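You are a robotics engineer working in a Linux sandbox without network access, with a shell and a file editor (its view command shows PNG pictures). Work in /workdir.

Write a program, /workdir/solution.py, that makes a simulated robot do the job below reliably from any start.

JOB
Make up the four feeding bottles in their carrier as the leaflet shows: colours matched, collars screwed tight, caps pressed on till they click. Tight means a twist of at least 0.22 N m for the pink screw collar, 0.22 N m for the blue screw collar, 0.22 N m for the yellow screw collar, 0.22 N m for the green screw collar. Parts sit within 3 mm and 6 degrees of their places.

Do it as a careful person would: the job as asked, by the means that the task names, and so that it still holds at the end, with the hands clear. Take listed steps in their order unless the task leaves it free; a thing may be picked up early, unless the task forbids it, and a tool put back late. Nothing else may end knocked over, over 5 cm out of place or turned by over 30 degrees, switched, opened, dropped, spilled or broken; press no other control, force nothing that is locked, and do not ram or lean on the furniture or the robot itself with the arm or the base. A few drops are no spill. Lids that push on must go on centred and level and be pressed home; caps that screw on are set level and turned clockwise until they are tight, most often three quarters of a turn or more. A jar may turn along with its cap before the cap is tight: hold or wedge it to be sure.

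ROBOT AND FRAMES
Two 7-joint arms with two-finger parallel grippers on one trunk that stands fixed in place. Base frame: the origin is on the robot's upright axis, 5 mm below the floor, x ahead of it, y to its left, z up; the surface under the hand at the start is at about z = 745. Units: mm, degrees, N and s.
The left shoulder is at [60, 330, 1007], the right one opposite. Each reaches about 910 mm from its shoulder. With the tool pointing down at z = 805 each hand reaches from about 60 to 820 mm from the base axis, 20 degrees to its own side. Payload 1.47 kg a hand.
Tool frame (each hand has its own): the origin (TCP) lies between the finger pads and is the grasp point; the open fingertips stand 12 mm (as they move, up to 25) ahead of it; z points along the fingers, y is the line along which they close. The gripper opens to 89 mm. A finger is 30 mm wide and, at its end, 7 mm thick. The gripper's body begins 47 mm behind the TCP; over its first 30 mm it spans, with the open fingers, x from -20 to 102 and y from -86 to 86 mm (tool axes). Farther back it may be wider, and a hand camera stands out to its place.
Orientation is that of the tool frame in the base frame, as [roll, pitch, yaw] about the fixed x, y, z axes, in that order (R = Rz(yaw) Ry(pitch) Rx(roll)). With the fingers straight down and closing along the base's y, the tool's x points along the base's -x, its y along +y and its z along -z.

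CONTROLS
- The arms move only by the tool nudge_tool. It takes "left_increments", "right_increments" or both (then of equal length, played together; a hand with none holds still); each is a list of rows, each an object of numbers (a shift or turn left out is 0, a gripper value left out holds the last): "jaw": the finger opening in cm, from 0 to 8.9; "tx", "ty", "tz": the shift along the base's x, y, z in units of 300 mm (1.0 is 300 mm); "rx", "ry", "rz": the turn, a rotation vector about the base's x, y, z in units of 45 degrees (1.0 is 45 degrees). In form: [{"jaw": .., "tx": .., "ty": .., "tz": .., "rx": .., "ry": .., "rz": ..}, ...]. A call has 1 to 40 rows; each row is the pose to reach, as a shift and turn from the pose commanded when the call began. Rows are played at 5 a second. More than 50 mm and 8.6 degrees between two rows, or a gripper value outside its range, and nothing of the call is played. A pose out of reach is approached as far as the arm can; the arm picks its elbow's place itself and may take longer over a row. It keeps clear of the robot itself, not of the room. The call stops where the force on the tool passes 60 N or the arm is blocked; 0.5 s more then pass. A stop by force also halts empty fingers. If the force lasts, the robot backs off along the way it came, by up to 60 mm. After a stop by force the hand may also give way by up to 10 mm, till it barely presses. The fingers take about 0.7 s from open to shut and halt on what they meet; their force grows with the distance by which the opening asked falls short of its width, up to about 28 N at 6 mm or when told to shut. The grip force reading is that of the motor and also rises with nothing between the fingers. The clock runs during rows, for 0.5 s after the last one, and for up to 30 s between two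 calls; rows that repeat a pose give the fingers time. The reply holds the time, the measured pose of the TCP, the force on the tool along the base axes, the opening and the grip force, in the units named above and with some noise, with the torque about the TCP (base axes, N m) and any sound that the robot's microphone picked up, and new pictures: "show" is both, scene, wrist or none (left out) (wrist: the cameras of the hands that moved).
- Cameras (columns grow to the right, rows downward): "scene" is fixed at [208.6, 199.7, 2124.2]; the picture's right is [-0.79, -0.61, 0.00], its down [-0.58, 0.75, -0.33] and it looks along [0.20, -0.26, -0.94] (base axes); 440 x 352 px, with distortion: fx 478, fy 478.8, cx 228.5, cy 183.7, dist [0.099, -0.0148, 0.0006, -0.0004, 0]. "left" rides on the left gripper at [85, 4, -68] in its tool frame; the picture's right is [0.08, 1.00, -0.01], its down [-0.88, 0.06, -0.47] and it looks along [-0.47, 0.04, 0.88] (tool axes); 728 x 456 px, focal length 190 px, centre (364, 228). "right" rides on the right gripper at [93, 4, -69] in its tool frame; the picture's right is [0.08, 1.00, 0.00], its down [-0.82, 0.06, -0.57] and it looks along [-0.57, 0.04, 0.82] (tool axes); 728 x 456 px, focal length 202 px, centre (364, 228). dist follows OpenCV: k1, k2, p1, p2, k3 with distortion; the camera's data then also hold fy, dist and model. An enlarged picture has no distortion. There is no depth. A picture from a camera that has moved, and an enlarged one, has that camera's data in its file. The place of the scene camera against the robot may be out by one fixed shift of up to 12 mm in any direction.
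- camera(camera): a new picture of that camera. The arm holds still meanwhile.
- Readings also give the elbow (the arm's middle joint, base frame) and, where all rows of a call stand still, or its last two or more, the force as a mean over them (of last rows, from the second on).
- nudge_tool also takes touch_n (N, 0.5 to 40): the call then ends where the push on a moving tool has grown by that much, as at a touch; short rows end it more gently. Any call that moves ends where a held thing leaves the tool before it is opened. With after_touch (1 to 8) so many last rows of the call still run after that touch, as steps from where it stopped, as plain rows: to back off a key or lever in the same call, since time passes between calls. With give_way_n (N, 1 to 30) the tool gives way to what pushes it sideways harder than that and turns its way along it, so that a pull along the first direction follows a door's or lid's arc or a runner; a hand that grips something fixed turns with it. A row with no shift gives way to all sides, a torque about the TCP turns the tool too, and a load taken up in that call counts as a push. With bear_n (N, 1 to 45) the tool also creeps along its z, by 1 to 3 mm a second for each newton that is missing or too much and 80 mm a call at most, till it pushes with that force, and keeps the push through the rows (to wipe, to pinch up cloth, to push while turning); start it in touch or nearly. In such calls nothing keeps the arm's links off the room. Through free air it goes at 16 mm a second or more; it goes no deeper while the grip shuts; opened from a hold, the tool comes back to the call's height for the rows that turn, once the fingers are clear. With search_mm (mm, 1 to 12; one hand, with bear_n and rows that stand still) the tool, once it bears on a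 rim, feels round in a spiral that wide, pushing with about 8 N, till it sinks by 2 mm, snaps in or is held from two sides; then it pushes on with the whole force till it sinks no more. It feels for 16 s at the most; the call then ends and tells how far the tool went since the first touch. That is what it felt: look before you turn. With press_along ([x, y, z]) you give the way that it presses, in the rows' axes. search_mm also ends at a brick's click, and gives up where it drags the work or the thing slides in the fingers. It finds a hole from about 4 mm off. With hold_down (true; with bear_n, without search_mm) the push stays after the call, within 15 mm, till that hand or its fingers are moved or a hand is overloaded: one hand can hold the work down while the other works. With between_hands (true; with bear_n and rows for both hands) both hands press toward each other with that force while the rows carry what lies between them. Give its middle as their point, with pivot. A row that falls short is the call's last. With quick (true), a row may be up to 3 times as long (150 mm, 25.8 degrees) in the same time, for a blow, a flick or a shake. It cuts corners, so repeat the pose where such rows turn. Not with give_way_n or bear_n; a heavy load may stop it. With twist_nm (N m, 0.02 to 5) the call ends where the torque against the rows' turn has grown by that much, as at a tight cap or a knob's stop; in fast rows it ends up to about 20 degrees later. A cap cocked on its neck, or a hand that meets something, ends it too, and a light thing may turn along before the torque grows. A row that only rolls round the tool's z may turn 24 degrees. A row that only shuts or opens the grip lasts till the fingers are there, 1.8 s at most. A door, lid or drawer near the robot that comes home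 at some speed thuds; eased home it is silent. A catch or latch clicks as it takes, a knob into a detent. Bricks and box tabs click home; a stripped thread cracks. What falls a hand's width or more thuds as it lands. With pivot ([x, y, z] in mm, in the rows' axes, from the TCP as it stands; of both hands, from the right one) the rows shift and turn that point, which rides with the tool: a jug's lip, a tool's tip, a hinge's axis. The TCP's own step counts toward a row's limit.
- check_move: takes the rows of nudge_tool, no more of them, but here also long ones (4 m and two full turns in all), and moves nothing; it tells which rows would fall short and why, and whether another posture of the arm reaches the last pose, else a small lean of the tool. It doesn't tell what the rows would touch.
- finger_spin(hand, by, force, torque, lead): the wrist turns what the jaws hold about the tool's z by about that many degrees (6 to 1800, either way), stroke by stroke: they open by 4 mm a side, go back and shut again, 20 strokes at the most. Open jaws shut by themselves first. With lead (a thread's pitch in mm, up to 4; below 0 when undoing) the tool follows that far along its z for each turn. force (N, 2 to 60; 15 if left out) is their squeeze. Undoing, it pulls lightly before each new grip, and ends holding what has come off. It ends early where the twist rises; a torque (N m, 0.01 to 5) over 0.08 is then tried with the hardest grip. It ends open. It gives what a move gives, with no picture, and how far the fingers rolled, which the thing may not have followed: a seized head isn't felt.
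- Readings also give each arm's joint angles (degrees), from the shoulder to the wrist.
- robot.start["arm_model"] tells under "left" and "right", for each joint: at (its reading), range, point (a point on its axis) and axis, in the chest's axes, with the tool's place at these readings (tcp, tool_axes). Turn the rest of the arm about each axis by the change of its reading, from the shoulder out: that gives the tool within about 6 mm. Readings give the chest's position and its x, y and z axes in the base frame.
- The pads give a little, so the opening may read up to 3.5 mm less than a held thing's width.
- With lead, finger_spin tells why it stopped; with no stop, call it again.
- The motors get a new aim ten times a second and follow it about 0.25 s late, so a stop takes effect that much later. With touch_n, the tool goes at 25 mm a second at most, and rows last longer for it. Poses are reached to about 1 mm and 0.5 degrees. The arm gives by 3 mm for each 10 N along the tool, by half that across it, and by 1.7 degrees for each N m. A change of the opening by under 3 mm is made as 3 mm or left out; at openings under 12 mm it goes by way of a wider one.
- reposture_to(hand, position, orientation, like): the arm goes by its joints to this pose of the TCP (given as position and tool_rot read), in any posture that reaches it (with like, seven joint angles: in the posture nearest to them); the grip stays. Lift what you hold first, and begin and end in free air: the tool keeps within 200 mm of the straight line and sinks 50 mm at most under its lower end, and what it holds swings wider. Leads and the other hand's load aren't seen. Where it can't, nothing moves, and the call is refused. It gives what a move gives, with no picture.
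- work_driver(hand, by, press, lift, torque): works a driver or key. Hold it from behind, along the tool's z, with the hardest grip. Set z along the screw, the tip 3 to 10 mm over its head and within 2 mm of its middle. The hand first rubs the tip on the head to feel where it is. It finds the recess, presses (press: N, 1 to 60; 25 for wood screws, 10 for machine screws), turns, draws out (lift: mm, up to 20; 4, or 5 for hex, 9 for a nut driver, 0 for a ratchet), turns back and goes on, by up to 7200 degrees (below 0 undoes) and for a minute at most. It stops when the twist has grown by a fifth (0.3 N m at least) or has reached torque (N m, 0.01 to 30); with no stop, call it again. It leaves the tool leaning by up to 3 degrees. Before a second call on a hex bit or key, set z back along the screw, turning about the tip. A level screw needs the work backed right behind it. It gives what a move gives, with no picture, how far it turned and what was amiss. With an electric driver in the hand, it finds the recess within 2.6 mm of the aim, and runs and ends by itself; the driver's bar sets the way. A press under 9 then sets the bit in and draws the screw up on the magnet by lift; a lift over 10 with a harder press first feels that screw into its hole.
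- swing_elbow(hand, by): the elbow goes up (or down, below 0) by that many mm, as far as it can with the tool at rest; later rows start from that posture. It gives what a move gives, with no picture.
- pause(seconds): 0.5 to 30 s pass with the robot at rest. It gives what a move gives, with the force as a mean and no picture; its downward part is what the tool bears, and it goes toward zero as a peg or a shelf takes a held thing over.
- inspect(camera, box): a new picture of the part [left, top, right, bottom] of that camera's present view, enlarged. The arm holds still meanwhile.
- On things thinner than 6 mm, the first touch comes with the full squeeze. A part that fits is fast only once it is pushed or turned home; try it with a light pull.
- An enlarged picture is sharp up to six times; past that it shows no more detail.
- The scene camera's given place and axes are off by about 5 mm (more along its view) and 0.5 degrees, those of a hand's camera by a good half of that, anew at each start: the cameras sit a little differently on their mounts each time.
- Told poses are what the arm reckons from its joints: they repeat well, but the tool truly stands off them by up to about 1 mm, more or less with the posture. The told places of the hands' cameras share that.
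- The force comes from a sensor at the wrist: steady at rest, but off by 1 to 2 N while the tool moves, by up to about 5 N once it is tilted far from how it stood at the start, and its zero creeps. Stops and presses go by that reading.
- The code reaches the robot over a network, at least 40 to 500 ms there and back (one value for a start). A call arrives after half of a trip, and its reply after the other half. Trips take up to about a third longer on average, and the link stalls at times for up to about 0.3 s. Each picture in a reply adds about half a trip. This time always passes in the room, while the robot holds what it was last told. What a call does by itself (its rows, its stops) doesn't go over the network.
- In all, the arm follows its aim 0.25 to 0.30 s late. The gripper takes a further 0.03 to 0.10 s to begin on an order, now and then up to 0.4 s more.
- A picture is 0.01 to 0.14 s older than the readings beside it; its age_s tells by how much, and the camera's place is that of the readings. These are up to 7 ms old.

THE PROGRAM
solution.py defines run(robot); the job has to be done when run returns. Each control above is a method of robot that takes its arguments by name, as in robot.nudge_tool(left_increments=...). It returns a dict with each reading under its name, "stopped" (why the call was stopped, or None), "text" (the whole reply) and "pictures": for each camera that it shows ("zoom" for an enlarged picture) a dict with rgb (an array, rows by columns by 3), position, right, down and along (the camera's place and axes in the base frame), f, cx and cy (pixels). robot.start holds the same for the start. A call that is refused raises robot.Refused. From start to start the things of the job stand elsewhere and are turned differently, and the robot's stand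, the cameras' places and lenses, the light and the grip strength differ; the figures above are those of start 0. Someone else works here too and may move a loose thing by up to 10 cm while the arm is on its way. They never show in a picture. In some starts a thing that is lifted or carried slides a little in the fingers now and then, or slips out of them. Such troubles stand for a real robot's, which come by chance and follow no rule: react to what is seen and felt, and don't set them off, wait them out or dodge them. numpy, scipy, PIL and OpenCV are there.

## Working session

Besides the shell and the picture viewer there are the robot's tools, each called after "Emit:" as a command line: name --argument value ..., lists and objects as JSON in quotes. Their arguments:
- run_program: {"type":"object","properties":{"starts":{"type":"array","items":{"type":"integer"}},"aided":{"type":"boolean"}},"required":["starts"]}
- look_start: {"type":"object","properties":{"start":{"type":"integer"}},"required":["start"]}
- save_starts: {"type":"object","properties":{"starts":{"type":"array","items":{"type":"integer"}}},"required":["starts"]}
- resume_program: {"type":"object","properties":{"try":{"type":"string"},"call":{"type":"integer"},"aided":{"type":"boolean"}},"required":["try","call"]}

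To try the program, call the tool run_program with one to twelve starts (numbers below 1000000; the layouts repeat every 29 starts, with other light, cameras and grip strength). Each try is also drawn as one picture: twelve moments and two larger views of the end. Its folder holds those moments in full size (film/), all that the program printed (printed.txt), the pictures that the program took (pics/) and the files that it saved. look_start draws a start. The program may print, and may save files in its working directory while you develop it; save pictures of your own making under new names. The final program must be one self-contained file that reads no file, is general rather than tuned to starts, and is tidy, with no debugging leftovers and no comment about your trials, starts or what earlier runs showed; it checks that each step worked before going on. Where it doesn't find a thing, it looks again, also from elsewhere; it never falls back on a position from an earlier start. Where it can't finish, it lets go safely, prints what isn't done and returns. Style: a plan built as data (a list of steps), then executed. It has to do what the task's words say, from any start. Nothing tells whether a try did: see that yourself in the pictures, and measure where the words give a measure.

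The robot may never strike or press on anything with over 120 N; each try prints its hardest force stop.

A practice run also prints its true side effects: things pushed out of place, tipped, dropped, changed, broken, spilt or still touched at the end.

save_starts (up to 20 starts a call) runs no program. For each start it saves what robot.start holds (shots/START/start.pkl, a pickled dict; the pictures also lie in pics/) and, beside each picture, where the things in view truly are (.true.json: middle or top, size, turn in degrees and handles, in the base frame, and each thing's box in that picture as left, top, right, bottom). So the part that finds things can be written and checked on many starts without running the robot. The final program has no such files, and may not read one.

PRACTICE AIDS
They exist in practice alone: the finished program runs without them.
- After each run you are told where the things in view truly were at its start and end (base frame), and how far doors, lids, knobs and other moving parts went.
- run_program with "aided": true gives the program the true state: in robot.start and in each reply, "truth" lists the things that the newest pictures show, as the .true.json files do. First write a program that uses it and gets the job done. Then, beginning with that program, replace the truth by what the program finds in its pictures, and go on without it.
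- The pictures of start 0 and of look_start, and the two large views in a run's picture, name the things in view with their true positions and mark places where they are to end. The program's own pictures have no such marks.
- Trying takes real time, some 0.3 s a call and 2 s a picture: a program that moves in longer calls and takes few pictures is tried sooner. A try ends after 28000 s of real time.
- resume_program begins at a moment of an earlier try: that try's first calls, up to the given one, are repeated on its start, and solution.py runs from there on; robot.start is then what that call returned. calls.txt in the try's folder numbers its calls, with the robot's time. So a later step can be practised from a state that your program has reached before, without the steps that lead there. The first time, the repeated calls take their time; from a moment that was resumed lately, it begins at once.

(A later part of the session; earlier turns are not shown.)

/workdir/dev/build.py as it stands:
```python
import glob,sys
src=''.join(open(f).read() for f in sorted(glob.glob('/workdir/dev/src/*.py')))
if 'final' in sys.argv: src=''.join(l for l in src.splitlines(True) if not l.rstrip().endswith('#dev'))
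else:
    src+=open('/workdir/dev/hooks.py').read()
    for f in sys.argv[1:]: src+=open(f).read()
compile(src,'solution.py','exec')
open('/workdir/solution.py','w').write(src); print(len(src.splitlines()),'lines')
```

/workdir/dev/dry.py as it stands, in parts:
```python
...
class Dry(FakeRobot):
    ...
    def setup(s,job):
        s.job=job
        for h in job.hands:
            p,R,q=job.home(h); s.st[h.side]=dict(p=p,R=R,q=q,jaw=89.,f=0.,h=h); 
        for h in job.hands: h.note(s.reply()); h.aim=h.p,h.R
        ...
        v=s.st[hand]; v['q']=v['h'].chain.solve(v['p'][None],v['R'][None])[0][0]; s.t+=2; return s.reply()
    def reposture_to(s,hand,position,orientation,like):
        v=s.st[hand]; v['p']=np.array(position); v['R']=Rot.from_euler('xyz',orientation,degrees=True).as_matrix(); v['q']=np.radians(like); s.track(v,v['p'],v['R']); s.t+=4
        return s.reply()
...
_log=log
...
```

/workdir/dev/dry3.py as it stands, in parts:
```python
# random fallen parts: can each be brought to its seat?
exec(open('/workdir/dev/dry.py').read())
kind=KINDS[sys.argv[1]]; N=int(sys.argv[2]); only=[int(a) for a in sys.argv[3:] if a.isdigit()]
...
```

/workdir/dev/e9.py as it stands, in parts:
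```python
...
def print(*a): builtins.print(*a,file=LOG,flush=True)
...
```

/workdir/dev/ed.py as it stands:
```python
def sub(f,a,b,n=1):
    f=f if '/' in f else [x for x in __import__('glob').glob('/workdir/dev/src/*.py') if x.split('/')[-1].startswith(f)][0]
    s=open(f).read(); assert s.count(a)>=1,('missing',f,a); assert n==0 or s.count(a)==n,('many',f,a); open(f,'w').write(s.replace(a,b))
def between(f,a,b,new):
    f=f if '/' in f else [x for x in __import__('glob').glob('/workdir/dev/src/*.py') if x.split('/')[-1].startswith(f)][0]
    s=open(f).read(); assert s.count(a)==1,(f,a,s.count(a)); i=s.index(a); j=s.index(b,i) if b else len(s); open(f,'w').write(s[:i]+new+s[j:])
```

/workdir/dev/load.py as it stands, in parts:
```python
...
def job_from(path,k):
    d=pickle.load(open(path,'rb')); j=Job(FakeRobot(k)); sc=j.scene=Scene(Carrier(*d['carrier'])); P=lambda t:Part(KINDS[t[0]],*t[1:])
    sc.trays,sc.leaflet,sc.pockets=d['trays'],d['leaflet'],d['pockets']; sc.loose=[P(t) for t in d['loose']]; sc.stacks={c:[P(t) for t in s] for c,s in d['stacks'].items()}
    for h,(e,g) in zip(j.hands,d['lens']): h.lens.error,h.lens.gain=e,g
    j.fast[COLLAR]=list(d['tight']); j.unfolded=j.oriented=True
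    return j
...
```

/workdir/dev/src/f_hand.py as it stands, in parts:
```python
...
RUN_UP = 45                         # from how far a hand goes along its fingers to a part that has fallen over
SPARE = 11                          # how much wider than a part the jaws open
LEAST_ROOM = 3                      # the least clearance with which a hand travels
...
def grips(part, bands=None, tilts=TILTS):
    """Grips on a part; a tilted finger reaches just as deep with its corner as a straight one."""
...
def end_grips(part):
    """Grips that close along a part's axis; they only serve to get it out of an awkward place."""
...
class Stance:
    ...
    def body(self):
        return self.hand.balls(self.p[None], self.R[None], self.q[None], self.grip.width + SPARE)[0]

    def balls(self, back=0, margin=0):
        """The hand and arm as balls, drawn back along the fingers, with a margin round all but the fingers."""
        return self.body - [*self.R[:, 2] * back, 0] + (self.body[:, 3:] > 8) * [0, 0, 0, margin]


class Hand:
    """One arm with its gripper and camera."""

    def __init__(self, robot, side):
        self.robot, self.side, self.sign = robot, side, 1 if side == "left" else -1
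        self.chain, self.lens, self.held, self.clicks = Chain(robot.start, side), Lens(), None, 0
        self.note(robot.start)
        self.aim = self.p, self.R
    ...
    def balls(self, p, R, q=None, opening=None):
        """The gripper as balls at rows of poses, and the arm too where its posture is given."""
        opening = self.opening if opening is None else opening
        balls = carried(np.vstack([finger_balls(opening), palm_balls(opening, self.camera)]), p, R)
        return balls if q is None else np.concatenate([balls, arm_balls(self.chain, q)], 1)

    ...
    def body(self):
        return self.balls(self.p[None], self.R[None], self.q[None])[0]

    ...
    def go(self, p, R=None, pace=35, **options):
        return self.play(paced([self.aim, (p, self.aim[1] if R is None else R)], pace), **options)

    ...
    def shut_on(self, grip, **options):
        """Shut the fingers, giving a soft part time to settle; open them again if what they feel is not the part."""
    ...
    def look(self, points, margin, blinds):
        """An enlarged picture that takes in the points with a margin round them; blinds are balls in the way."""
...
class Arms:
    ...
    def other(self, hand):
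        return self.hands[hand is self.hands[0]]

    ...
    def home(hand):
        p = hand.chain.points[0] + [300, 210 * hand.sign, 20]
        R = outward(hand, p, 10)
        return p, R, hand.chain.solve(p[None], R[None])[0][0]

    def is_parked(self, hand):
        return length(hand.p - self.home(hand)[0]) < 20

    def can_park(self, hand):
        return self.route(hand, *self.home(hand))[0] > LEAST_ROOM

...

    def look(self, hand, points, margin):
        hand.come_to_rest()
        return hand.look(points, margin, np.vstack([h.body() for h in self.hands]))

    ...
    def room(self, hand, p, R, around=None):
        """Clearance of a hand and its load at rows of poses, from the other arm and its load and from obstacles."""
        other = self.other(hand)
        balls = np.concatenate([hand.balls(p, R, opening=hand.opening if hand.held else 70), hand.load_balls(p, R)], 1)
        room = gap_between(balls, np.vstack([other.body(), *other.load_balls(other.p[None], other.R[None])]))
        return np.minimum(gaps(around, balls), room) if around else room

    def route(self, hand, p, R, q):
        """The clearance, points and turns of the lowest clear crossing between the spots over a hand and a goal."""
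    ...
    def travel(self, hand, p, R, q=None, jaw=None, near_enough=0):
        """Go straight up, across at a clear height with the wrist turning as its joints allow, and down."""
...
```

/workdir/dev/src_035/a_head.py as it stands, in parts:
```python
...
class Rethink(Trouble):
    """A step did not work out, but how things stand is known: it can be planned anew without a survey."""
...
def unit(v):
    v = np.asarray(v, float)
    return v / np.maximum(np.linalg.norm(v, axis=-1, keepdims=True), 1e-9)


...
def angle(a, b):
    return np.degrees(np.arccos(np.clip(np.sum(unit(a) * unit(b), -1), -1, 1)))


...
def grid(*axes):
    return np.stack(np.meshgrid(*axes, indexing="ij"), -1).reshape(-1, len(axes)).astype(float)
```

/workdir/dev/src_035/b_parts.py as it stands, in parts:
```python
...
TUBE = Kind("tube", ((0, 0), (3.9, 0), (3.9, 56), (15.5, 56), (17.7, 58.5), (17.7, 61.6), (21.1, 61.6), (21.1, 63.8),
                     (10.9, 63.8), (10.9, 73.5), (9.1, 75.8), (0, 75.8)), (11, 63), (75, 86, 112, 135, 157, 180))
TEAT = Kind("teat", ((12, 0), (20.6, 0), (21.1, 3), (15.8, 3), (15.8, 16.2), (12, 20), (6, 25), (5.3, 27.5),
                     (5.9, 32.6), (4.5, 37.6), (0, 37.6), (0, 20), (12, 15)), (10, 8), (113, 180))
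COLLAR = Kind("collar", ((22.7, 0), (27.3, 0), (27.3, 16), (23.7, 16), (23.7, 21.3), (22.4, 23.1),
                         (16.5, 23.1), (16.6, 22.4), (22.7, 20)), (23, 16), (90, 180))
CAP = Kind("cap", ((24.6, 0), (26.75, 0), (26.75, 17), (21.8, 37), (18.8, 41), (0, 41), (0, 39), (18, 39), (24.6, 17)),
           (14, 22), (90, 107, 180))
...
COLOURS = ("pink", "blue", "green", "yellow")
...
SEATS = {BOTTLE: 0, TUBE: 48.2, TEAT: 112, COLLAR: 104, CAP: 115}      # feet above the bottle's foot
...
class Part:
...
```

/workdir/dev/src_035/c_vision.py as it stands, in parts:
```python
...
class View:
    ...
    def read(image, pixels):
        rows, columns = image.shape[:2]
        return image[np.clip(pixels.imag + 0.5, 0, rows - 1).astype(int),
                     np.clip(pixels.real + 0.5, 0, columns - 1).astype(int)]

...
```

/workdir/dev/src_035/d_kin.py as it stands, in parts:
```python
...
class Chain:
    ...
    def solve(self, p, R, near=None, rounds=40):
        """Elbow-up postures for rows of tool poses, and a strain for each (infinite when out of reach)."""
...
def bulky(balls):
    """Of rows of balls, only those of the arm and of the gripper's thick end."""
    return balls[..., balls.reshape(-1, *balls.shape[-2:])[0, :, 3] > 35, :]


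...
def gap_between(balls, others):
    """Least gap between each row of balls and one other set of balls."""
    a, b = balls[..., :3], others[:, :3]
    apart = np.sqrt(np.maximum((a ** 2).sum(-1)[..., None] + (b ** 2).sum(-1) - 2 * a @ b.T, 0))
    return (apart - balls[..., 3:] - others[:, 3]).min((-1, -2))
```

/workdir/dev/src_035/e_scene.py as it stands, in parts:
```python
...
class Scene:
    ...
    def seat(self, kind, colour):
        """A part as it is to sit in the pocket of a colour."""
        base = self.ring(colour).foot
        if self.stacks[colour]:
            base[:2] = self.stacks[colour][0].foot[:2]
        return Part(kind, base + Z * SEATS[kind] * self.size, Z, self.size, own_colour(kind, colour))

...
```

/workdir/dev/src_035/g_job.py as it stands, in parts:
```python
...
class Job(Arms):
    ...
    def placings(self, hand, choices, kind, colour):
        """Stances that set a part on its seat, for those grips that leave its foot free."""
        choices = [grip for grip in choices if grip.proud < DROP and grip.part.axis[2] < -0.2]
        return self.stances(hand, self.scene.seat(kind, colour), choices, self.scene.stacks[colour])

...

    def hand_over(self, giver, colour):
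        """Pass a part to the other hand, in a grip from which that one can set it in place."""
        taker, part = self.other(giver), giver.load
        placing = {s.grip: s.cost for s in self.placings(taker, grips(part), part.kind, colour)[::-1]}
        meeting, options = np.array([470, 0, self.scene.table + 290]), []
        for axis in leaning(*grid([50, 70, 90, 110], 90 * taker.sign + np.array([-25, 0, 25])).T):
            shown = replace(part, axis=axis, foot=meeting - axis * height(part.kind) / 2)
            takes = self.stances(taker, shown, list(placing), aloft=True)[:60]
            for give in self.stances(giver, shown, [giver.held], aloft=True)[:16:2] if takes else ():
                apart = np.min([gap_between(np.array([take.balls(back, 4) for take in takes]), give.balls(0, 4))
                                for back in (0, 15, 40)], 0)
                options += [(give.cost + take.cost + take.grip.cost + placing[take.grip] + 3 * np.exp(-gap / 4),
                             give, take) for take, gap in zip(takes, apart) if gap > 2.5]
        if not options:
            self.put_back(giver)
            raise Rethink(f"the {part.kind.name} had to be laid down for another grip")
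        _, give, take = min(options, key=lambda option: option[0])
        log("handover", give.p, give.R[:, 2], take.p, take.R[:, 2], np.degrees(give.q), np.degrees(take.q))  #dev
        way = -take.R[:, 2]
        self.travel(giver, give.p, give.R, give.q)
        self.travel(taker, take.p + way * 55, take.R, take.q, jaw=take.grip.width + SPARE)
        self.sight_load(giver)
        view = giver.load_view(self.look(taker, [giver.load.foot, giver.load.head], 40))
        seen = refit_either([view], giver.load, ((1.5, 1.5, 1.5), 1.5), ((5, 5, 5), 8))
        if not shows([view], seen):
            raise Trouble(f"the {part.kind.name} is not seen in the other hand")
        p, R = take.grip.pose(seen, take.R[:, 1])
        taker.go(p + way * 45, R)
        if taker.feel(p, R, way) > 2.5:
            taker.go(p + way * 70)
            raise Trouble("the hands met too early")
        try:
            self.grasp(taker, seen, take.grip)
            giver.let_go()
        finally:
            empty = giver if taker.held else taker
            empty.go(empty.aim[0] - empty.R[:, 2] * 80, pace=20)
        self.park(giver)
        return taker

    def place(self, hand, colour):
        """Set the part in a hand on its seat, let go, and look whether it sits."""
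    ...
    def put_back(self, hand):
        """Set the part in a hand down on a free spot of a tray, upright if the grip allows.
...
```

```bash
cd /workdir && cat dev/src/a_head.py dev/src/d_kin.py dev/hooks.py dev/mkresume.py
```

```text
"""Make up four feeding bottles in their carrier.

The hand cameras find the parts by matching the outlines of their known shapes. The parts are then
stacked in the leaflet's order; one hand holds each bottle while the other screws its collar tight,
and each cap is pressed until it clicks. Lengths are in mm, forces in N, twists in N m.
"""
from collections import Counter
from copy import copy
from dataclasses import dataclass, field, replace
from functools import cached_property, lru_cache
from itertools import permutations, product

import cv2
import numpy as np
from scipy.optimize import least_squares, linear_sum_assignment
from scipy.spatial import Delaunay, cKDTree
from scipy.spatial.transform import Rotation as Rot, Slerp

X, Y, Z = np.eye(3)


class Trouble(Exception):
    """A step did not work out."""


class Rethink(Trouble):
    """A step did not work out, but how things stand is known: it can be planned anew without a survey."""


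# ---------------------------------------------------------------- geometry

def unit(v):
    v = np.asarray(v, float)
    return v / np.maximum(np.linalg.norm(v, axis=-1, keepdims=True), 1e-9)


def length(v):
    return np.linalg.norm(v, axis=-1)


def turn(axis, degrees):
    """Rotation matrix (or a stack of them) about an axis."""
    return Rot.from_rotvec(np.multiply.outer(np.radians(degrees), unit(axis))).as_matrix()


def angle(a, b):
    return np.degrees(np.arccos(np.clip(np.sum(unit(a) * unit(b), -1), -1, 1)))


def frame(z, y=(0.01, 1.0, 0.001)):
    """Axes (as columns) with the given z, and a y as near as can be to the given one."""
    x = unit(np.cross(y, z))
    return np.stack([x, np.cross(z, x), z], -1)


def leaning(tilt, heading):
    """Unit vectors that lean from the vertical by tilt toward heading (degrees)."""
    tilt, heading = np.broadcast_arrays(np.radians(tilt), np.radians(heading))
    return np.stack([np.sin(tilt) * np.cos(heading), np.sin(tilt) * np.sin(heading), np.cos(tilt)], -1)


def along_line(corners, step):
    """Points at most a step apart along a line through the corners."""
    corners = np.asarray(corners, float)
    runs = [np.linspace(a, b, int(length(b - a) / step) + 1, endpoint=False) for a, b in zip(corners, corners[1:])]
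    return np.vstack(runs + [corners[-1:]])


def grid(*axes):
    return np.stack(np.meshgrid(*axes, indexing="ij"), -1).reshape(-1, len(axes)).astype(float)


# ---------------------------------------------------------------- the robot's own shape

class Chain:
    """Batched forward and inverse kinematics of one arm, from the robot's own arm model."""

    EASY = np.radians([0, 15, 0, 100, 0, 70, 0])

    def __init__(self, start, side):
        model = start["arm_model"][side]
        chest, axes = np.array(start["chest position"]), np.array(start["chest axes"]).T
        self.zero = np.radians(model["at"])
        self.points = np.array(model["point"]) @ axes.T + chest
        self.axes = unit(np.array(model["axis"]) @ axes.T)
        self.tcp = axes @ model["tcp"] + chest
        self.tool = Rot.from_matrix(axes @ np.array(model["tool_axes"]).T).as_matrix()
        self.low, self.high = np.radians(np.array(model["range"]) + [12, -12]).T
        self.low[[3, 5]] = np.radians([45, -40])

    def forward(self, q):
        """TCP, tool axes, joint points and joint axes for rows of joint angles."""
        R, t = np.tile(np.eye(3), (len(q), 1, 1)), np.zeros((len(q), 3))
        points, axes = [], []
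        for j in range(7):
            points.append(R @ self.points[j] + t)
            axes.append(R @ self.axes[j])
            R = R @ Rot.from_rotvec(np.outer(q[:, j] - self.zero[j], self.axes[j])).as_matrix()
            t = points[-1] - R @ self.points[j]
        return R @ self.tcp + t, R @ self.tool, np.stack(points, 1), np.stack(axes, 1)

    def solve(self, p, R, near=None, rounds=40):
        """Elbow-up postures for rows of tool poses, and a strain for each (infinite when out of reach)."""
        wrist = p - 250 * R[:, :, 2] - self.points[0]
        q = np.tile(self.EASY, (len(p), 1))
        q[:, 0] = np.arctan2(wrist[:, 1], wrist[:, 0]) * np.sign(self.axes[0, 2])
        q = q if near is None else np.array(near)
        for i in range(rounds):
            at, tool, points, axes = self.forward(q)
            spin = Rot.from_matrix(R @ tool.transpose(0, 2, 1)).as_rotvec()
            error = np.hstack([(p - at) / 300, spin if i > 4 else np.cross(tool[:, :, 2], R[:, :, 2])])
            J = np.concatenate([np.cross(axes, at[:, None] - points) / 300, axes], 2)
            J = J * np.where((q <= self.low) | (q >= self.high), [0.3] * 6 + [1], 1.0)[..., None]
            ease = (self.EASY - q) * [0, 0, 0.3, 0, 0.03, 0.03, 0.02] * (i < rounds - 10)
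            gram = J.transpose(0, 2, 1) @ J + 0.003 * np.eye(6)
            step = (J @ np.linalg.solve(gram, (error - np.einsum("nji,nj->ni", J, ease))[..., None]))[..., 0] + ease
            q += step / np.maximum(1, np.abs(step[:, :6]).max(1, keepdims=True) / 0.4)
            q[:, :6] = np.clip(q[:, :6], self.low[:6], self.high[:6])
            q[:, 6] = (q[:, 6] + np.pi) % (2 * np.pi) - np.pi
        reached = (length(error) < 0.01) & (np.abs(q[:, 6]) < self.high[6])
        return q, np.where(reached, (q - self.EASY) ** 2 @ [0.05, 0, 0.5, 0.3, 0.25, 0.15, 0.15], np.inf)

    def swing(self, p, R, near):
        """Tool poses as the joints go evenly from one pose to another, or from and to the nearest in reach."""
        return self.forward(np.linspace(*self.solve(p, R, near, 20)[0], 25))[:2]


def fingertip(opening):
    """How far the fingertips stand ahead of the TCP."""
    return float(np.interp(opening, [22, 44, 56, 70, 89], [24.8, 23.3, 21.4, 18.2, 12.0]))


def finger_balls(opening):
    """Balls (x, y, z, radius) in the tool frame that fill both fingers."""
    tip, y = fingertip(opening), opening / 2
    balls = np.vstack([grid(np.linspace(-12, 12, 5), [y + 3.5], [tip - 3, tip - 8], [3.5]),
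                       grid([-9, 0, 9], [y + 6.5], tip - np.array([15, 25, 35, 44]), [6.5])])
    return np.vstack([balls, balls * [1, -1, 1, 1]])


def palm_balls(opening, camera):
    """Balls in the tool frame that fill the finger links, the gripper's body, its camera and the wrist."""
    knuckle = (opening / 2 + 12, fingertip(opening) - 48)
    bend = (np.interp(opening, [0, 20, 56, 89], [45, 54, 69, 80]), np.interp(opening, [20, 56, 89], [-46, -54, -65]))
    links = np.array([(0, y, z, 9) for y, z in along_line([knuckle, bend, (50, -80)], 13)])
    body = [grid([-15, 2, 19], [-40, -20, 0, 20, 40], [-56], [10.5]), grid([2], [-24, 0, 24], [-77], [30]),
            grid([0], [-15, 15], [-108, -135], [38]), grid([0], [0], [-170, -205, -245], [44]),
            grid([-44], [-9, 9], [-92, -109], [15]), [(*(camera + [7, 0, -13]), 21)],
            [(*(camera / 2 + [22, 0, -66]), 13)]]
    return np.vstack([links, links * [1, -1, 1, 1], *body])


def arm_balls(chain, q):
    """Balls in the base frame from the arm's foot to its wrist, for rows of joint angles."""
    points, axes = (np.swapaxes(rows, 0, 1) for rows in chain.forward(q)[2:])
    shoulder, elbow, wrist = points[[0, 3, 5]]
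    back = axes[4] * np.sign((axes[4] * (elbow - wrist)).sum(1, keepdims=True))
    balls = [(shoulder - Z * 110, 70), ((shoulder + points[2]) / 2, 65), ((elbow + wrist + back * 240) / 2, 58)]
    balls += [(wrist + back * far, 50) for far in (120, 180, 240)]
    for side in (1, -1):
        balls += [(shoulder + side * axes[1] * 55, 70), (elbow + side * axes[3] * 60, 62),
                  (wrist + side * axes[5] * 42, 52), (wrist + side * axes[5] * 42 + back * 65, 48)]
    return np.stack([np.c_[centres, np.full(len(q), radius)] for centres, radius in balls], 1)


def bulky(balls):
    """Of rows of balls, only those of the arm and of the gripper's thick end."""
    return balls[..., balls.reshape(-1, *balls.shape[-2:])[0, :, 3] > 35, :]


def carried(balls, p, R):
    """Tool-frame balls at rows of tool poses."""
    centres = p[:, None] + balls[:, :3] @ R.transpose(0, 2, 1)
    return np.concatenate([centres, np.broadcast_to(balls[:, 3:], (*centres.shape[:2], 1))], 2)


def gap_between(balls, others):
    """Least gap between each row of balls and one other set of balls."""
    a, b = balls[..., :3], others[:, :3]
    apart = np.sqrt(np.maximum((a ** 2).sum(-1)[..., None] + (b ** 2).sum(-1) - 2 * a @ b.T, 0))
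    return (apart - balls[..., 3:] - others[:, 3]).min((-1, -2))


import pickle as _pk, time as _time, os as _os
np.set_printoptions(precision=1,suppress=True,linewidth=250)
_S=dict(t=0,n=0,k=0,f=None,m=0)
def log(*a):
    if _S['f'] is None: _S['f']=open('log.txt','a') if not _os.path.exists('dev') else __import__('sys').stdout
    print('%6.1f'%_S['t'],*[('%.2f'%x if isinstance(x,(float,np.floating)) else x) for x in a],file=_S['f'],flush=True)
def told(hand,reply):
    _S['t']=reply['time_s']
    extra=[x for x in reply['text'].split('\n') if not x.startswith(('left_','right_','chest','time_s','truth','arm_model'))]
    extra=[x[:170] for x in extra if 'force on the tool changed' not in x and 'joints allow' not in x and 'stops so far' not in x and 'torque grew' not in x]
    if extra and _S['t']>0: log('   told',hand.side,extra)
def keep(views,part):
    if _os.path.exists('dev'): return
    v=views[-1]; im=np.uint8(v.rgb*(0.6+0.4*v.open[...,None]))[...,::-1].copy()
    t=Trace(v,part,[],0.6)
    for u,w in zip(t.pixels+0.5+0.5j,t.peaks.max(1) if len(t.peaks) else []): cv2.circle(im,(int(u.real),int(u.imag)),1,(0,0,255) if w>0.3 else (255,0,0),-1)
    cv2.imwrite('k%04d_%s.jpg'%(_S['t'],part.kind.name),im,[1,70])
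def mark(job,step,tries):
    log('STEP',_S['m'],step.title,tries,'cpu %.0f'%_time.process_time())
    if job.scene:
        sc=job.scene; P=lambda p:(p.kind.name,p.foot,p.axis,p.size,p.colour)
        _pk.dump(dict(carrier=(sc.carrier.centre,sc.carrier.yaw,sc.size),trays=sc.trays,leaflet=sc.leaflet,pockets=sc.pockets,loose=[P(p) for p in sc.loose],stacks={c:[P(p) for p in s] for c,s in sc.stacks.items()},lens=[(h.lens.error,h.lens.gain) for h in job.hands],tight=job.fast[COLLAR]),open('s%02d.pkl'%_S['m'],'wb'))
    _S['m']+=1
# usage: mkresume.py run sNN moves   -> dev/resume.py
import sys,pickle,base64
run,s,n=sys.argv[1:4]
d=pickle.load(open(f'/workdir/runs/{run}/{s}.pkl','rb')); d['arm']=pickle.load(open('/workdir/shots/0/start.pkl','rb'))['arm_model']
open('/workdir/dev/resume.py','w').write(f'''
_D=_pk.loads(__import__('base64').b64decode({base64.b64encode(pickle.dumps(d))!r}))
_init=Job.__init__; MOST_MOVES={n}
def _resumed(j,robot):
    d=_D; robot.start.setdefault('arm_model',d['arm'])
    for s in ('left','right'):
        if s not in robot.start['pictures']: robot.start['pictures'][s]=robot.camera(camera=s)['pictures'][s]
    _init(j,robot); K={{k.name:k for k in SEATS}}
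    sc=j.scene=Scene(Carrier(*d['carrier'])); P=lambda t:Part(K[t[0]],*t[1:])
    sc.trays,sc.leaflet,sc.pockets=d['trays'],d['leaflet'],d['pockets']; sc.loose=[P(t) for t in d['loose']]; sc.stacks={{c:[P(t) for t in s] for c,s in d['stacks'].items()}}
    for h,(e,g) in zip(j.hands,d['lens']): h.lens.error,h.lens.gain=e,g
    j.fast[COLLAR]=list(d['tight']); j.unfolded=j.oriented=True; j.positioned=sc.carrier; j.troubles=[Trouble()]; j.surveys=1
Job.__init__=_resumed
''')
```

```bash
cd /workdir && cat > dev/dry4.py <<'EOF'
# many random hand-overs, with the gap between the arms watched along the way
exec(open('/workdir/dev/dry.py').read())
_track=Dry.track
W=dict(gap=99,where='')
def track(s,v,p,R):
    ok=_track(s,v,p,R); h=v['h']; o=s.job.other(h)
    a=h.balls(p[None],R[None],v['q'][None],v['jaw']); b=o.body()
    g=min(gap_between(bulky(a),b)[0],gap_between(a,bulky(b))[0])
    if g<W['gap']: W['gap'],W['where']=g,'>'.join(f.name for f in traceback.extract_stack() if f.name in('park','hover','hand_over','place','travel','go','feel','lift','put_back'))+' '+h.side
    return ok
Dry.track=track
def log(*a):
    if str(a[0]).startswith(('!!!','   reposture')): _log(*a)
rng=np.random.default_rng(int(sys.argv[1])); t0=time.time()
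while time.time()-t0<float(sys.argv[2]):
    j=job_from('runs/035_start95/s08.pkl',95); r=j.hands[0].robot; r.setup(j); sc=j.scene
    kind=[TUBE,TUBE,TUBE,TEAT,COLLAR,CAP][rng.integers(6)]
    colour=COLOURS[rng.integers(4)] if isinstance(COLOURS,(list,tuple)) else list(COLOURS)[rng.integers(4)]
    for c in COLOURS:
        sc.stacks[c]=[]
        for k in list(SEATS)[:list(SEATS).index(kind)]: sc.stacks[c].append(sc.seat(k,c))
    h=j.hands[rng.integers(2)]; model=Part(kind,0*Z,Z,sc.size)
    G=[g for g in grips(model)+end_grips(model)]
    g=G[rng.integers(len(G))]
    if j.placings(h,[g],kind,colour): continue
    h.held=g; h.shut_on(g); W['gap']=99
    try:
        t=j.hand_over(h,colour); j.place(t,colour); res='ok'
    except Trouble as e: res=str(e)
    print(kind.name,h.side,'axis %.0f w %.0f'%(angle(g.part.axis,-Z),g.width),res,'gap %.0f'%W['gap'],W['where'],'t %.0f'%r.t,flush=True)
EOF
export OMP_NUM_THREADS=1; (timeout 500 python3 dev/dry4.py 1 240 > /tmp/a1.txt 2>&1 &) ; timeout 500 python3 dev/dry4.py 2 240 > /tmp/a2.txt 2>&1; sleep 10; cat /tmp/a1.txt /tmp/a2.txt | cut -c1-150 | sort | uniq | awk '{print}' | head -120
```

```text
<string>:1002: UserWarning: Gimbal lock detected. Setting third angle to zero since it is not possible to uniquely determine all angles.
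<string>:1059: UserWarning: Gimbal lock detected. Setting third angle to zero since it is not possible to uniquely determine all angles.
<string>:1503: UserWarning: Gimbal lock detected. Setting third angle to zero since it is not possible to uniquely determine all angles.
cap left axis 110 w 55 ok gap 51 hand_over>feel right t 41
cap left axis 122 w 55 ok gap 58 hand_over>feel right t 42
cap left axis 158 w 55 ok gap 79 hand_over left t 44
cap left axis 168 w 55 ok gap 82 hand_over left t 42
cap left axis 168 w 55 ok gap 82 hand_over left t 44
cap left axis 82 w 55 the cap had to be laid down for another grip gap 99 hand_over>park>go right t 14
cap left axis 90 w 42 ok gap 47 hand_over>feel right t 40
cap left axis 90 w 42 ok gap 47 hand_over>feel right t 41
cap right axis 110 w 55 ok gap 52 hand_over>feel left t 41
cap right axis 148 w 55 ok gap 74 hand_over right t 44
cap right axis 158 w 55 ok gap 79 hand_over>feel left t 43
cap right axis 90 w 42 ok gap 48 hand_over>feel left t 42
cap right axis 90 w 42 ok gap 48 hand_over>feel left t 47
cap right axis 98 w 55 ok gap 42 hand_over>feel left t 40
cap right axis 98 w 55 ok gap 48 hand_over>feel left t 40
cap right axis 98 w 55 ok gap 49 hand_over>feel left t 43
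collar left axis 110 w 56 ok gap 50 hand_over>feel right t 43
collar left axis 135 w 56 ok gap 66 hand_over>feel right t 43
collar left axis 148 w 56 ok gap 72 hand_over left t 43
collar left axis 70 w 56 the collar had to be laid down for another grip gap 99 hand_over>feel right t 14
collar left axis 90 w 24 ok gap 51 hand_over>feel right t 47
collar left axis 98 w 56 ok gap 42 hand_over>feel right t 42
collar left axis 98 w 56 ok gap 44 hand_over>feel right t 41
collar right axis 0 w 56 the collar had to be laid down for another grip gap 99 hand_over>feel left t 13
collar right axis 110 w 56 ok gap 50 hand_over>feel left t 41
collar right axis 135 w 56 ok gap 65 hand_over right t 44
collar right axis 135 w 56 ok gap 67 hand_over>feel left t 42
collar right axis 148 w 56 ok gap 73 hand_over right t 43
collar right axis 82 w 56 the collar had to be laid down for another grip gap 99 hand_over>feel left t 17
collar right axis 82 w 56 the collar had to be laid down for another grip gap 99 hand_over>feel right t 17
collar right axis 98 w 56 ok gap 41 hand_over>feel left t 41
collar right axis 98 w 56 ok gap 45 hand_over>feel left t 41
teat left axis 135 w 43 ok gap 78 hand_over>feel right t 42
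teat left axis 148 w 43 ok gap 83 hand_over>feel right t 41
teat left axis 82 w 32 the teat had to be laid down for another grip gap 99 hand_over right t 17
teat left axis 82 w 32 the teat had to be laid down for another grip gap 99 hand_over>feel left t 19
teat left axis 82 w 32 the teat had to be laid down for another grip gap 99 hand_over>feel right t 17
teat left axis 82 w 32 the teat had to be laid down for another grip gap 99 hand_over>feel right t 19
teat left axis 98 w 43 ok gap 51 hand_over>feel right t 40
teat left axis 98 w 43 ok gap 54 hand_over>feel right t 42
teat left axis 98 w 43 ok gap 56 hand_over>feel right t 40
teat right axis 0 w 32 the teat had to be laid down for another grip gap 99 hand_over left t 13
teat right axis 110 w 43 ok gap 65 hand_over>feel left t 39
teat right axis 158 w 43 ok gap 87 hand_over right t 43
teat right axis 82 w 32 the teat had to be laid down for another grip gap 99 hand_over>feel left t 14
teat right axis 82 w 32 the teat had to be laid down for another grip gap 99 hand_over>feel left t 19
tube left axis 110 w 8 ok gap 87 hand_over>feel right t 43
tube left axis 122 w 43 ok gap 75 hand_over>feel right t 43
tube left axis 122 w 8 ok gap 92 hand_over>feel right t 42
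tube left axis 122 w 8 ok gap 99 hand_over left t 43
tube left axis 135 w 8 ok gap 99 hand_over>feel right t 44
tube left axis 158 w 43 ok gap 88 hand_over>feel right t 45
tube left axis 180 w 43 ok gap 90 hand_over left t 45
tube left axis 22 w 8 the tube had to be laid down for another grip gap 99 hand_over>feel left t 16
tube left axis 45 w 8 the tube had to be laid down for another grip gap 99 hand_over>feel left t 17
tube left axis 58 w 8 ok gap -32 hand_over>park>go right t 60
tube left axis 58 w 8 ok gap 25 hand_over>park>travel left t 51
tube left axis 58 w 8 ok gap 35 hand_over>feel right t 45
tube left axis 82 w 22 the tube had to be laid down for another grip gap 99 hand_over>feel left t 14
tube left axis 82 w 22 the tube had to be laid down for another grip gap 99 hand_over>feel right t 14
tube left axis 82 w 43 ok gap 23 hand_over>feel right t 44
tube left axis 82 w 43 ok gap 25 hand_over>feel right t 43
tube left axis 82 w 43 ok gap 36 hand_over>feel right t 41
tube left axis 82 w 8 ok gap 58 hand_over>feel right t 41
tube left axis 82 w 8 ok gap 60 hand_over>feel right t 41
tube left axis 90 w 20 ok gap 51 hand_over>feel right t 43
tube left axis 98 w 43 ok gap 60 hand_over>feel right t 42
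tube left axis 98 w 8 ok gap 74 hand_over>feel right t 41
tube right axis 0 w 43 the tube had to be laid down for another grip gap 99 hand_over>feel left t 13
tube right axis 0 w 8 the tube had to be laid down for another grip gap 99 hand_over>feel left t 13
tube right axis 110 w 43 ok gap 71 hand_over>feel left t 43
tube right axis 110 w 8 ok gap 80 hand_over>feel left t 43
tube right axis 110 w 8 ok gap 85 hand_over>feel left t 41
tube right axis 110 w 8 ok gap 87 hand_over>feel left t 43
tube right axis 110 w 8 ok gap 88 hand_over>feel left t 41
tube right axis 12 w 8 the tube had to be laid down for another grip gap 99 hand_over>feel left t 13
tube right axis 122 w 43 ok gap 75 hand_over>feel left t 42
tube right axis 122 w 8 ok gap 92 hand_over>feel left t 42
tube right axis 122 w 8 ok gap 99 hand_over>feel right t 43
tube right axis 148 w 8 ok gap 99 hand_over right t 44
tube right axis 158 w 43 ok gap 88 hand_over>feel left t 45
tube right axis 180 w 43 ok gap 90 hand_over right t 46
tube right axis 22 w 8 the tube had to be laid down for another grip gap 99 hand_over>feel left t 14
tube right axis 22 w 8 the tube had to be laid down for another grip gap 99 hand_over>feel right t 17
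tube right axis 45 w 8 the tube had to be laid down for another grip gap 99 hand_over left t 19
tube right axis 45 w 8 the tube had to be laid down for another grip gap 99 hand_over>feel left t 14
tube right axis 58 w 8 ok gap 34 hand_over>feel left t 45
tube right axis 58 w 8 ok gap 38 hand_over>feel left t 47
tube right axis 58 w 8 ok gap 41 hand_over>feel left t 50
tube right axis 70 w 8 ok gap 32 hand_over>feel left t 42
tube right axis 70 w 8 ok gap 43 hand_over>feel left t 42
tube right axis 82 w 43 ok gap 25 hand_over>feel left t 44
tube right axis 82 w 43 ok gap 26 hand_over>feel left t 44
tube right axis 82 w 43 ok gap 39 hand_over>feel left t 41
tube right axis 82 w 8 ok gap 49 hand_over>feel left t 42
tube right axis 90 w 20 ok gap 56 hand_over>feel left t 48
tube right axis 98 w 43 ok gap 63 hand_over>feel left t 41
tube right axis 98 w 8 ok gap 62 hand_over>feel left t 43
tube right axis 98 w 8 ok gap 66 hand_over>feel left t 43
tube right axis 98 w 8 ok gap 83 hand_over>feel left t 41
```

```bash
cd /workdir && cat > /tmp/e.py <<'EOF'
exec(open('dev/ed.py').read())
between('f','    def can_park(self, hand):','    def look(self, hand, points, margin):','''    def can_park(self, hand, room=LEAST_ROOM):
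        return self.route(hand, *self.home(hand))[0] >= room

    def can_leave(self, leaving, staying):
        """Whether a hand could draw back from a stance and be parked while the other hand stays in its stance."""
        trial = copy(self)
        trial.hands = [leaving.stand_in(STAND_OFF), staying.stand_in(0)]
        return trial.can_park(trial.hands[0], room=10)

    def park(self, hand):
        """Take a hand out of the way. Where the other hand bars it, that one goes first, or both draw apart."""
        other = self.other(hand)
        if self.is_parked(hand):
            return
        for _ in range(4):
            if self.is_parked(other) or self.can_park(hand):
                break
            if (other.held or other.squeeze < 4) and self.can_park(other):
                self.travel(other, *self.home(other))
            else:
                self.draw_apart()
        self.travel(hand, *self.home(hand))

    def draw_apart(self):
        """Move each hand that is aloft a step in the direction that leaves it the most room."""
        for hand in (hand for hand in self.hands if hand.p[2] > self.scene.table + 170):
            spots = hand.p + 50 * unit(grid((-1, 0, 1), (0, hand.sign), (0, 1)))
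            hand.go(spots[self.room(hand, spots, np.tile(hand.R, (len(spots), 1, 1))).argmax()], pace=20)

''')
sub('f','''        return self.body - [*self.R[:, 2] * back, 0] + (self.body[:, 3:] > 8) * [0, 0, 0, margin]
''','''        return self.body - [*self.R[:, 2] * back, 0] + (self.body[:, 3:] > 8) * [0, 0, 0, margin]

    def stand_in(self, back):
        """A copy of the hand as it would be in this stance, drawn back along the fingers."""
        hand = copy(self.hand)
        hand.p, hand.R = hand.aim = self.p - self.R[:, 2] * back, self.R
        hand.q = hand.chain.solve(hand.p[None], hand.R[None], [self.q], 20)[0][0]
        hand.held, hand.opening = None if back else self.grip, self.grip.width
        return hand
''')
sub('f','''SPARE = 11 ''','''STAND_OFF = 70                      # how far back a hand is before it takes a part from the other, or after it gave one
SPARE = 11 ''')
between('g','''        if not options:
            self.put_back(giver)''','''        log("handover"''','''        for _, give, take in sorted(options, key=lambda option: option[0])[:40]:
            if self.can_leave(give, take) and self.can_leave(take, give):
                break
        else:
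            self.put_back(giver)
            raise Rethink(f"the {part.kind.name} had to be laid down for another grip")
''')
sub('g','''                options += [(give.cost + take.cost + take.grip.cost + placing[take.grip] + 3 * np.exp(-gap / 4),
                             give, take) for take, gap in zip(takes, apart) if gap > 2.5]''','''                awkward = give.cost + 3 * max(giver.sign * give.R[1, 2], 0)
                options += [(awkward + take.cost + take.grip.cost + placing[take.grip] + 3 * np.exp(-gap / 4),
                             give, take) for take, gap in zip(takes, apart) if gap > 2.5]''')
sub('g','take.p + way * 55','take.p + way * STAND_OFF')
sub('g','taker.go(p + way * 70)','taker.go(p + way * STAND_OFF)')
sub('g','taker.go(p + way * 45, R)','taker.go(p + way * RUN_UP, R)')
sub('g','empty.R[:, 2] * 80','empty.R[:, 2] * STAND_OFF')
EOF
python3 /tmp/e.py; python3 dev/build.py
sed -i 's/    g=G\[rng.integers(len(G))\]/    G=[g for g in G if 50<angle(g.part.axis,-Z)<95] if len(sys.argv)>3 else G; g=G[rng.integers(len(G))]/' dev/dry4.py
export OMP_NUM_THREADS=1; (timeout 500 python3 dev/dry4.py 1 240 x > /tmp/a1.txt 2>&1 &) ; timeout 500 python3 dev/dry4.py 2 240 > /tmp/a2.txt 2>&1; sleep 10; cat /tmp/a1.txt /tmp/a2.txt | grep -v Gimbal | sed 's/the .* had to be laid down for another grip.*/LAID/' | awk '{k=$1" "$4" "$6" "$7; n[k]++; if($8=="gap" && (!(k in m) || $9<m[k])) m[k]=$9} END{for(k in n) print k,"n="n[k],m[k]}' | sort | column -c 200
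```

```text
2117 linesbash: column: command not found
```

```bash
cd /workdir; grep -n "can_leave\|stand_in\|draw_apart\|STAND_OFF" dev/src/*.py | cut -c1-140; pgrep -af dry4; wc -l /tmp/a1.txt /tmp/a2.txt; cat /tmp/a1.txt /tmp/a2.txt | grep -v Gimbal | sed 's/the .* had to be laid down for another grip.*/LAID/' | awk '{k=$1" "$4" "$6" "$7; n[k]++; if($8=="gap" && (!(k in m) || $9<m[k])) m[k]=$9} END{for(k in n) print k,"n="n[k],m[k]}' | sort | paste - - - -
```

```text
dev/src/f_hand.py:20:STAND_OFF = 70                      # how far back a hand is before it takes a part from the other, or after it gave on
dev/src/f_hand.py:89:    def stand_in(self, back):
dev/src/f_hand.py:304:    def can_leave(self, leaving, staying):
dev/src/f_hand.py:307:        trial.hands = [leaving.stand_in(STAND_OFF), staying.stand_in(0)]
dev/src/f_hand.py:321:                self.draw_apart()
dev/src/f_hand.py:324:    def draw_apart(self):
dev/src/g_job.py:284:            if self.can_leave(give, take) and self.can_leave(take, give):
dev/src/g_job.py:292:        self.travel(taker, take.p + way * STAND_OFF, take.R, take.q, jaw=take.grip.width + SPARE)
dev/src/g_job.py:301:            taker.go(p + way * STAND_OFF)
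dev/src/g_job.py:308:            empty.go(empty.aim[0] - empty.R[:, 2] * STAND_OFF, pace=20)
  55 /tmp/a1.txt
  60 /tmp/a2.txt
 115 total
cap 110 55 ok n=1 52	cap 122 55 ok n=1 58	cap 148 55 ok n=1 74	cap 158 55 ok n=1 79
cap 70 55 LAID n=1 	cap 82 55 LAID n=6 	cap 82 55 ok n=1 34	cap 90 42 ok n=7 37
cap 98 55 ok n=2 42	collar 0 56 LAID n=1 	collar 110 56 ok n=1 50	collar 135 56 ok n=3 65
collar 148 56 ok n=1 72	collar 70 56 LAID n=2 	collar 82 56 LAID n=3 	collar 90 24 ok n=7 36
collar 98 56 ok n=2 42	teat 110 43 ok n=1 65	teat 135 43 ok n=1 78	teat 148 43 ok n=1 83
teat 158 43 ok n=2 87	teat 82 32 LAID n=8 	teat 98 43 ok n=3 51	tube 0 43 LAID n=1 
tube 110 43 ok n=1 71	tube 110 8 ok n=4 80	tube 12 8 LAID n=1 	tube 122 43 ok n=1 75
tube 122 8 ok n=1 92	tube 180 43 ok n=2 90	tube 58 8 LAID n=1 	tube 58 8 ok n=16 29
tube 70 43 LAID n=1 	tube 70 8 ok n=5 39	tube 82 22 LAID n=2 	tube 82 43 ok n=7 23
tube 82 8 ok n=7 40	tube 90 20 ok n=4 53	tube 98 43 ok n=1 60	
```

```bash
cd /workdir && python3 dev/build.py && cp -r dev/src dev/src_036 && awk 'length>120 && !/#dev$/' dev/src/*.py
```

```text
2117 lines
```

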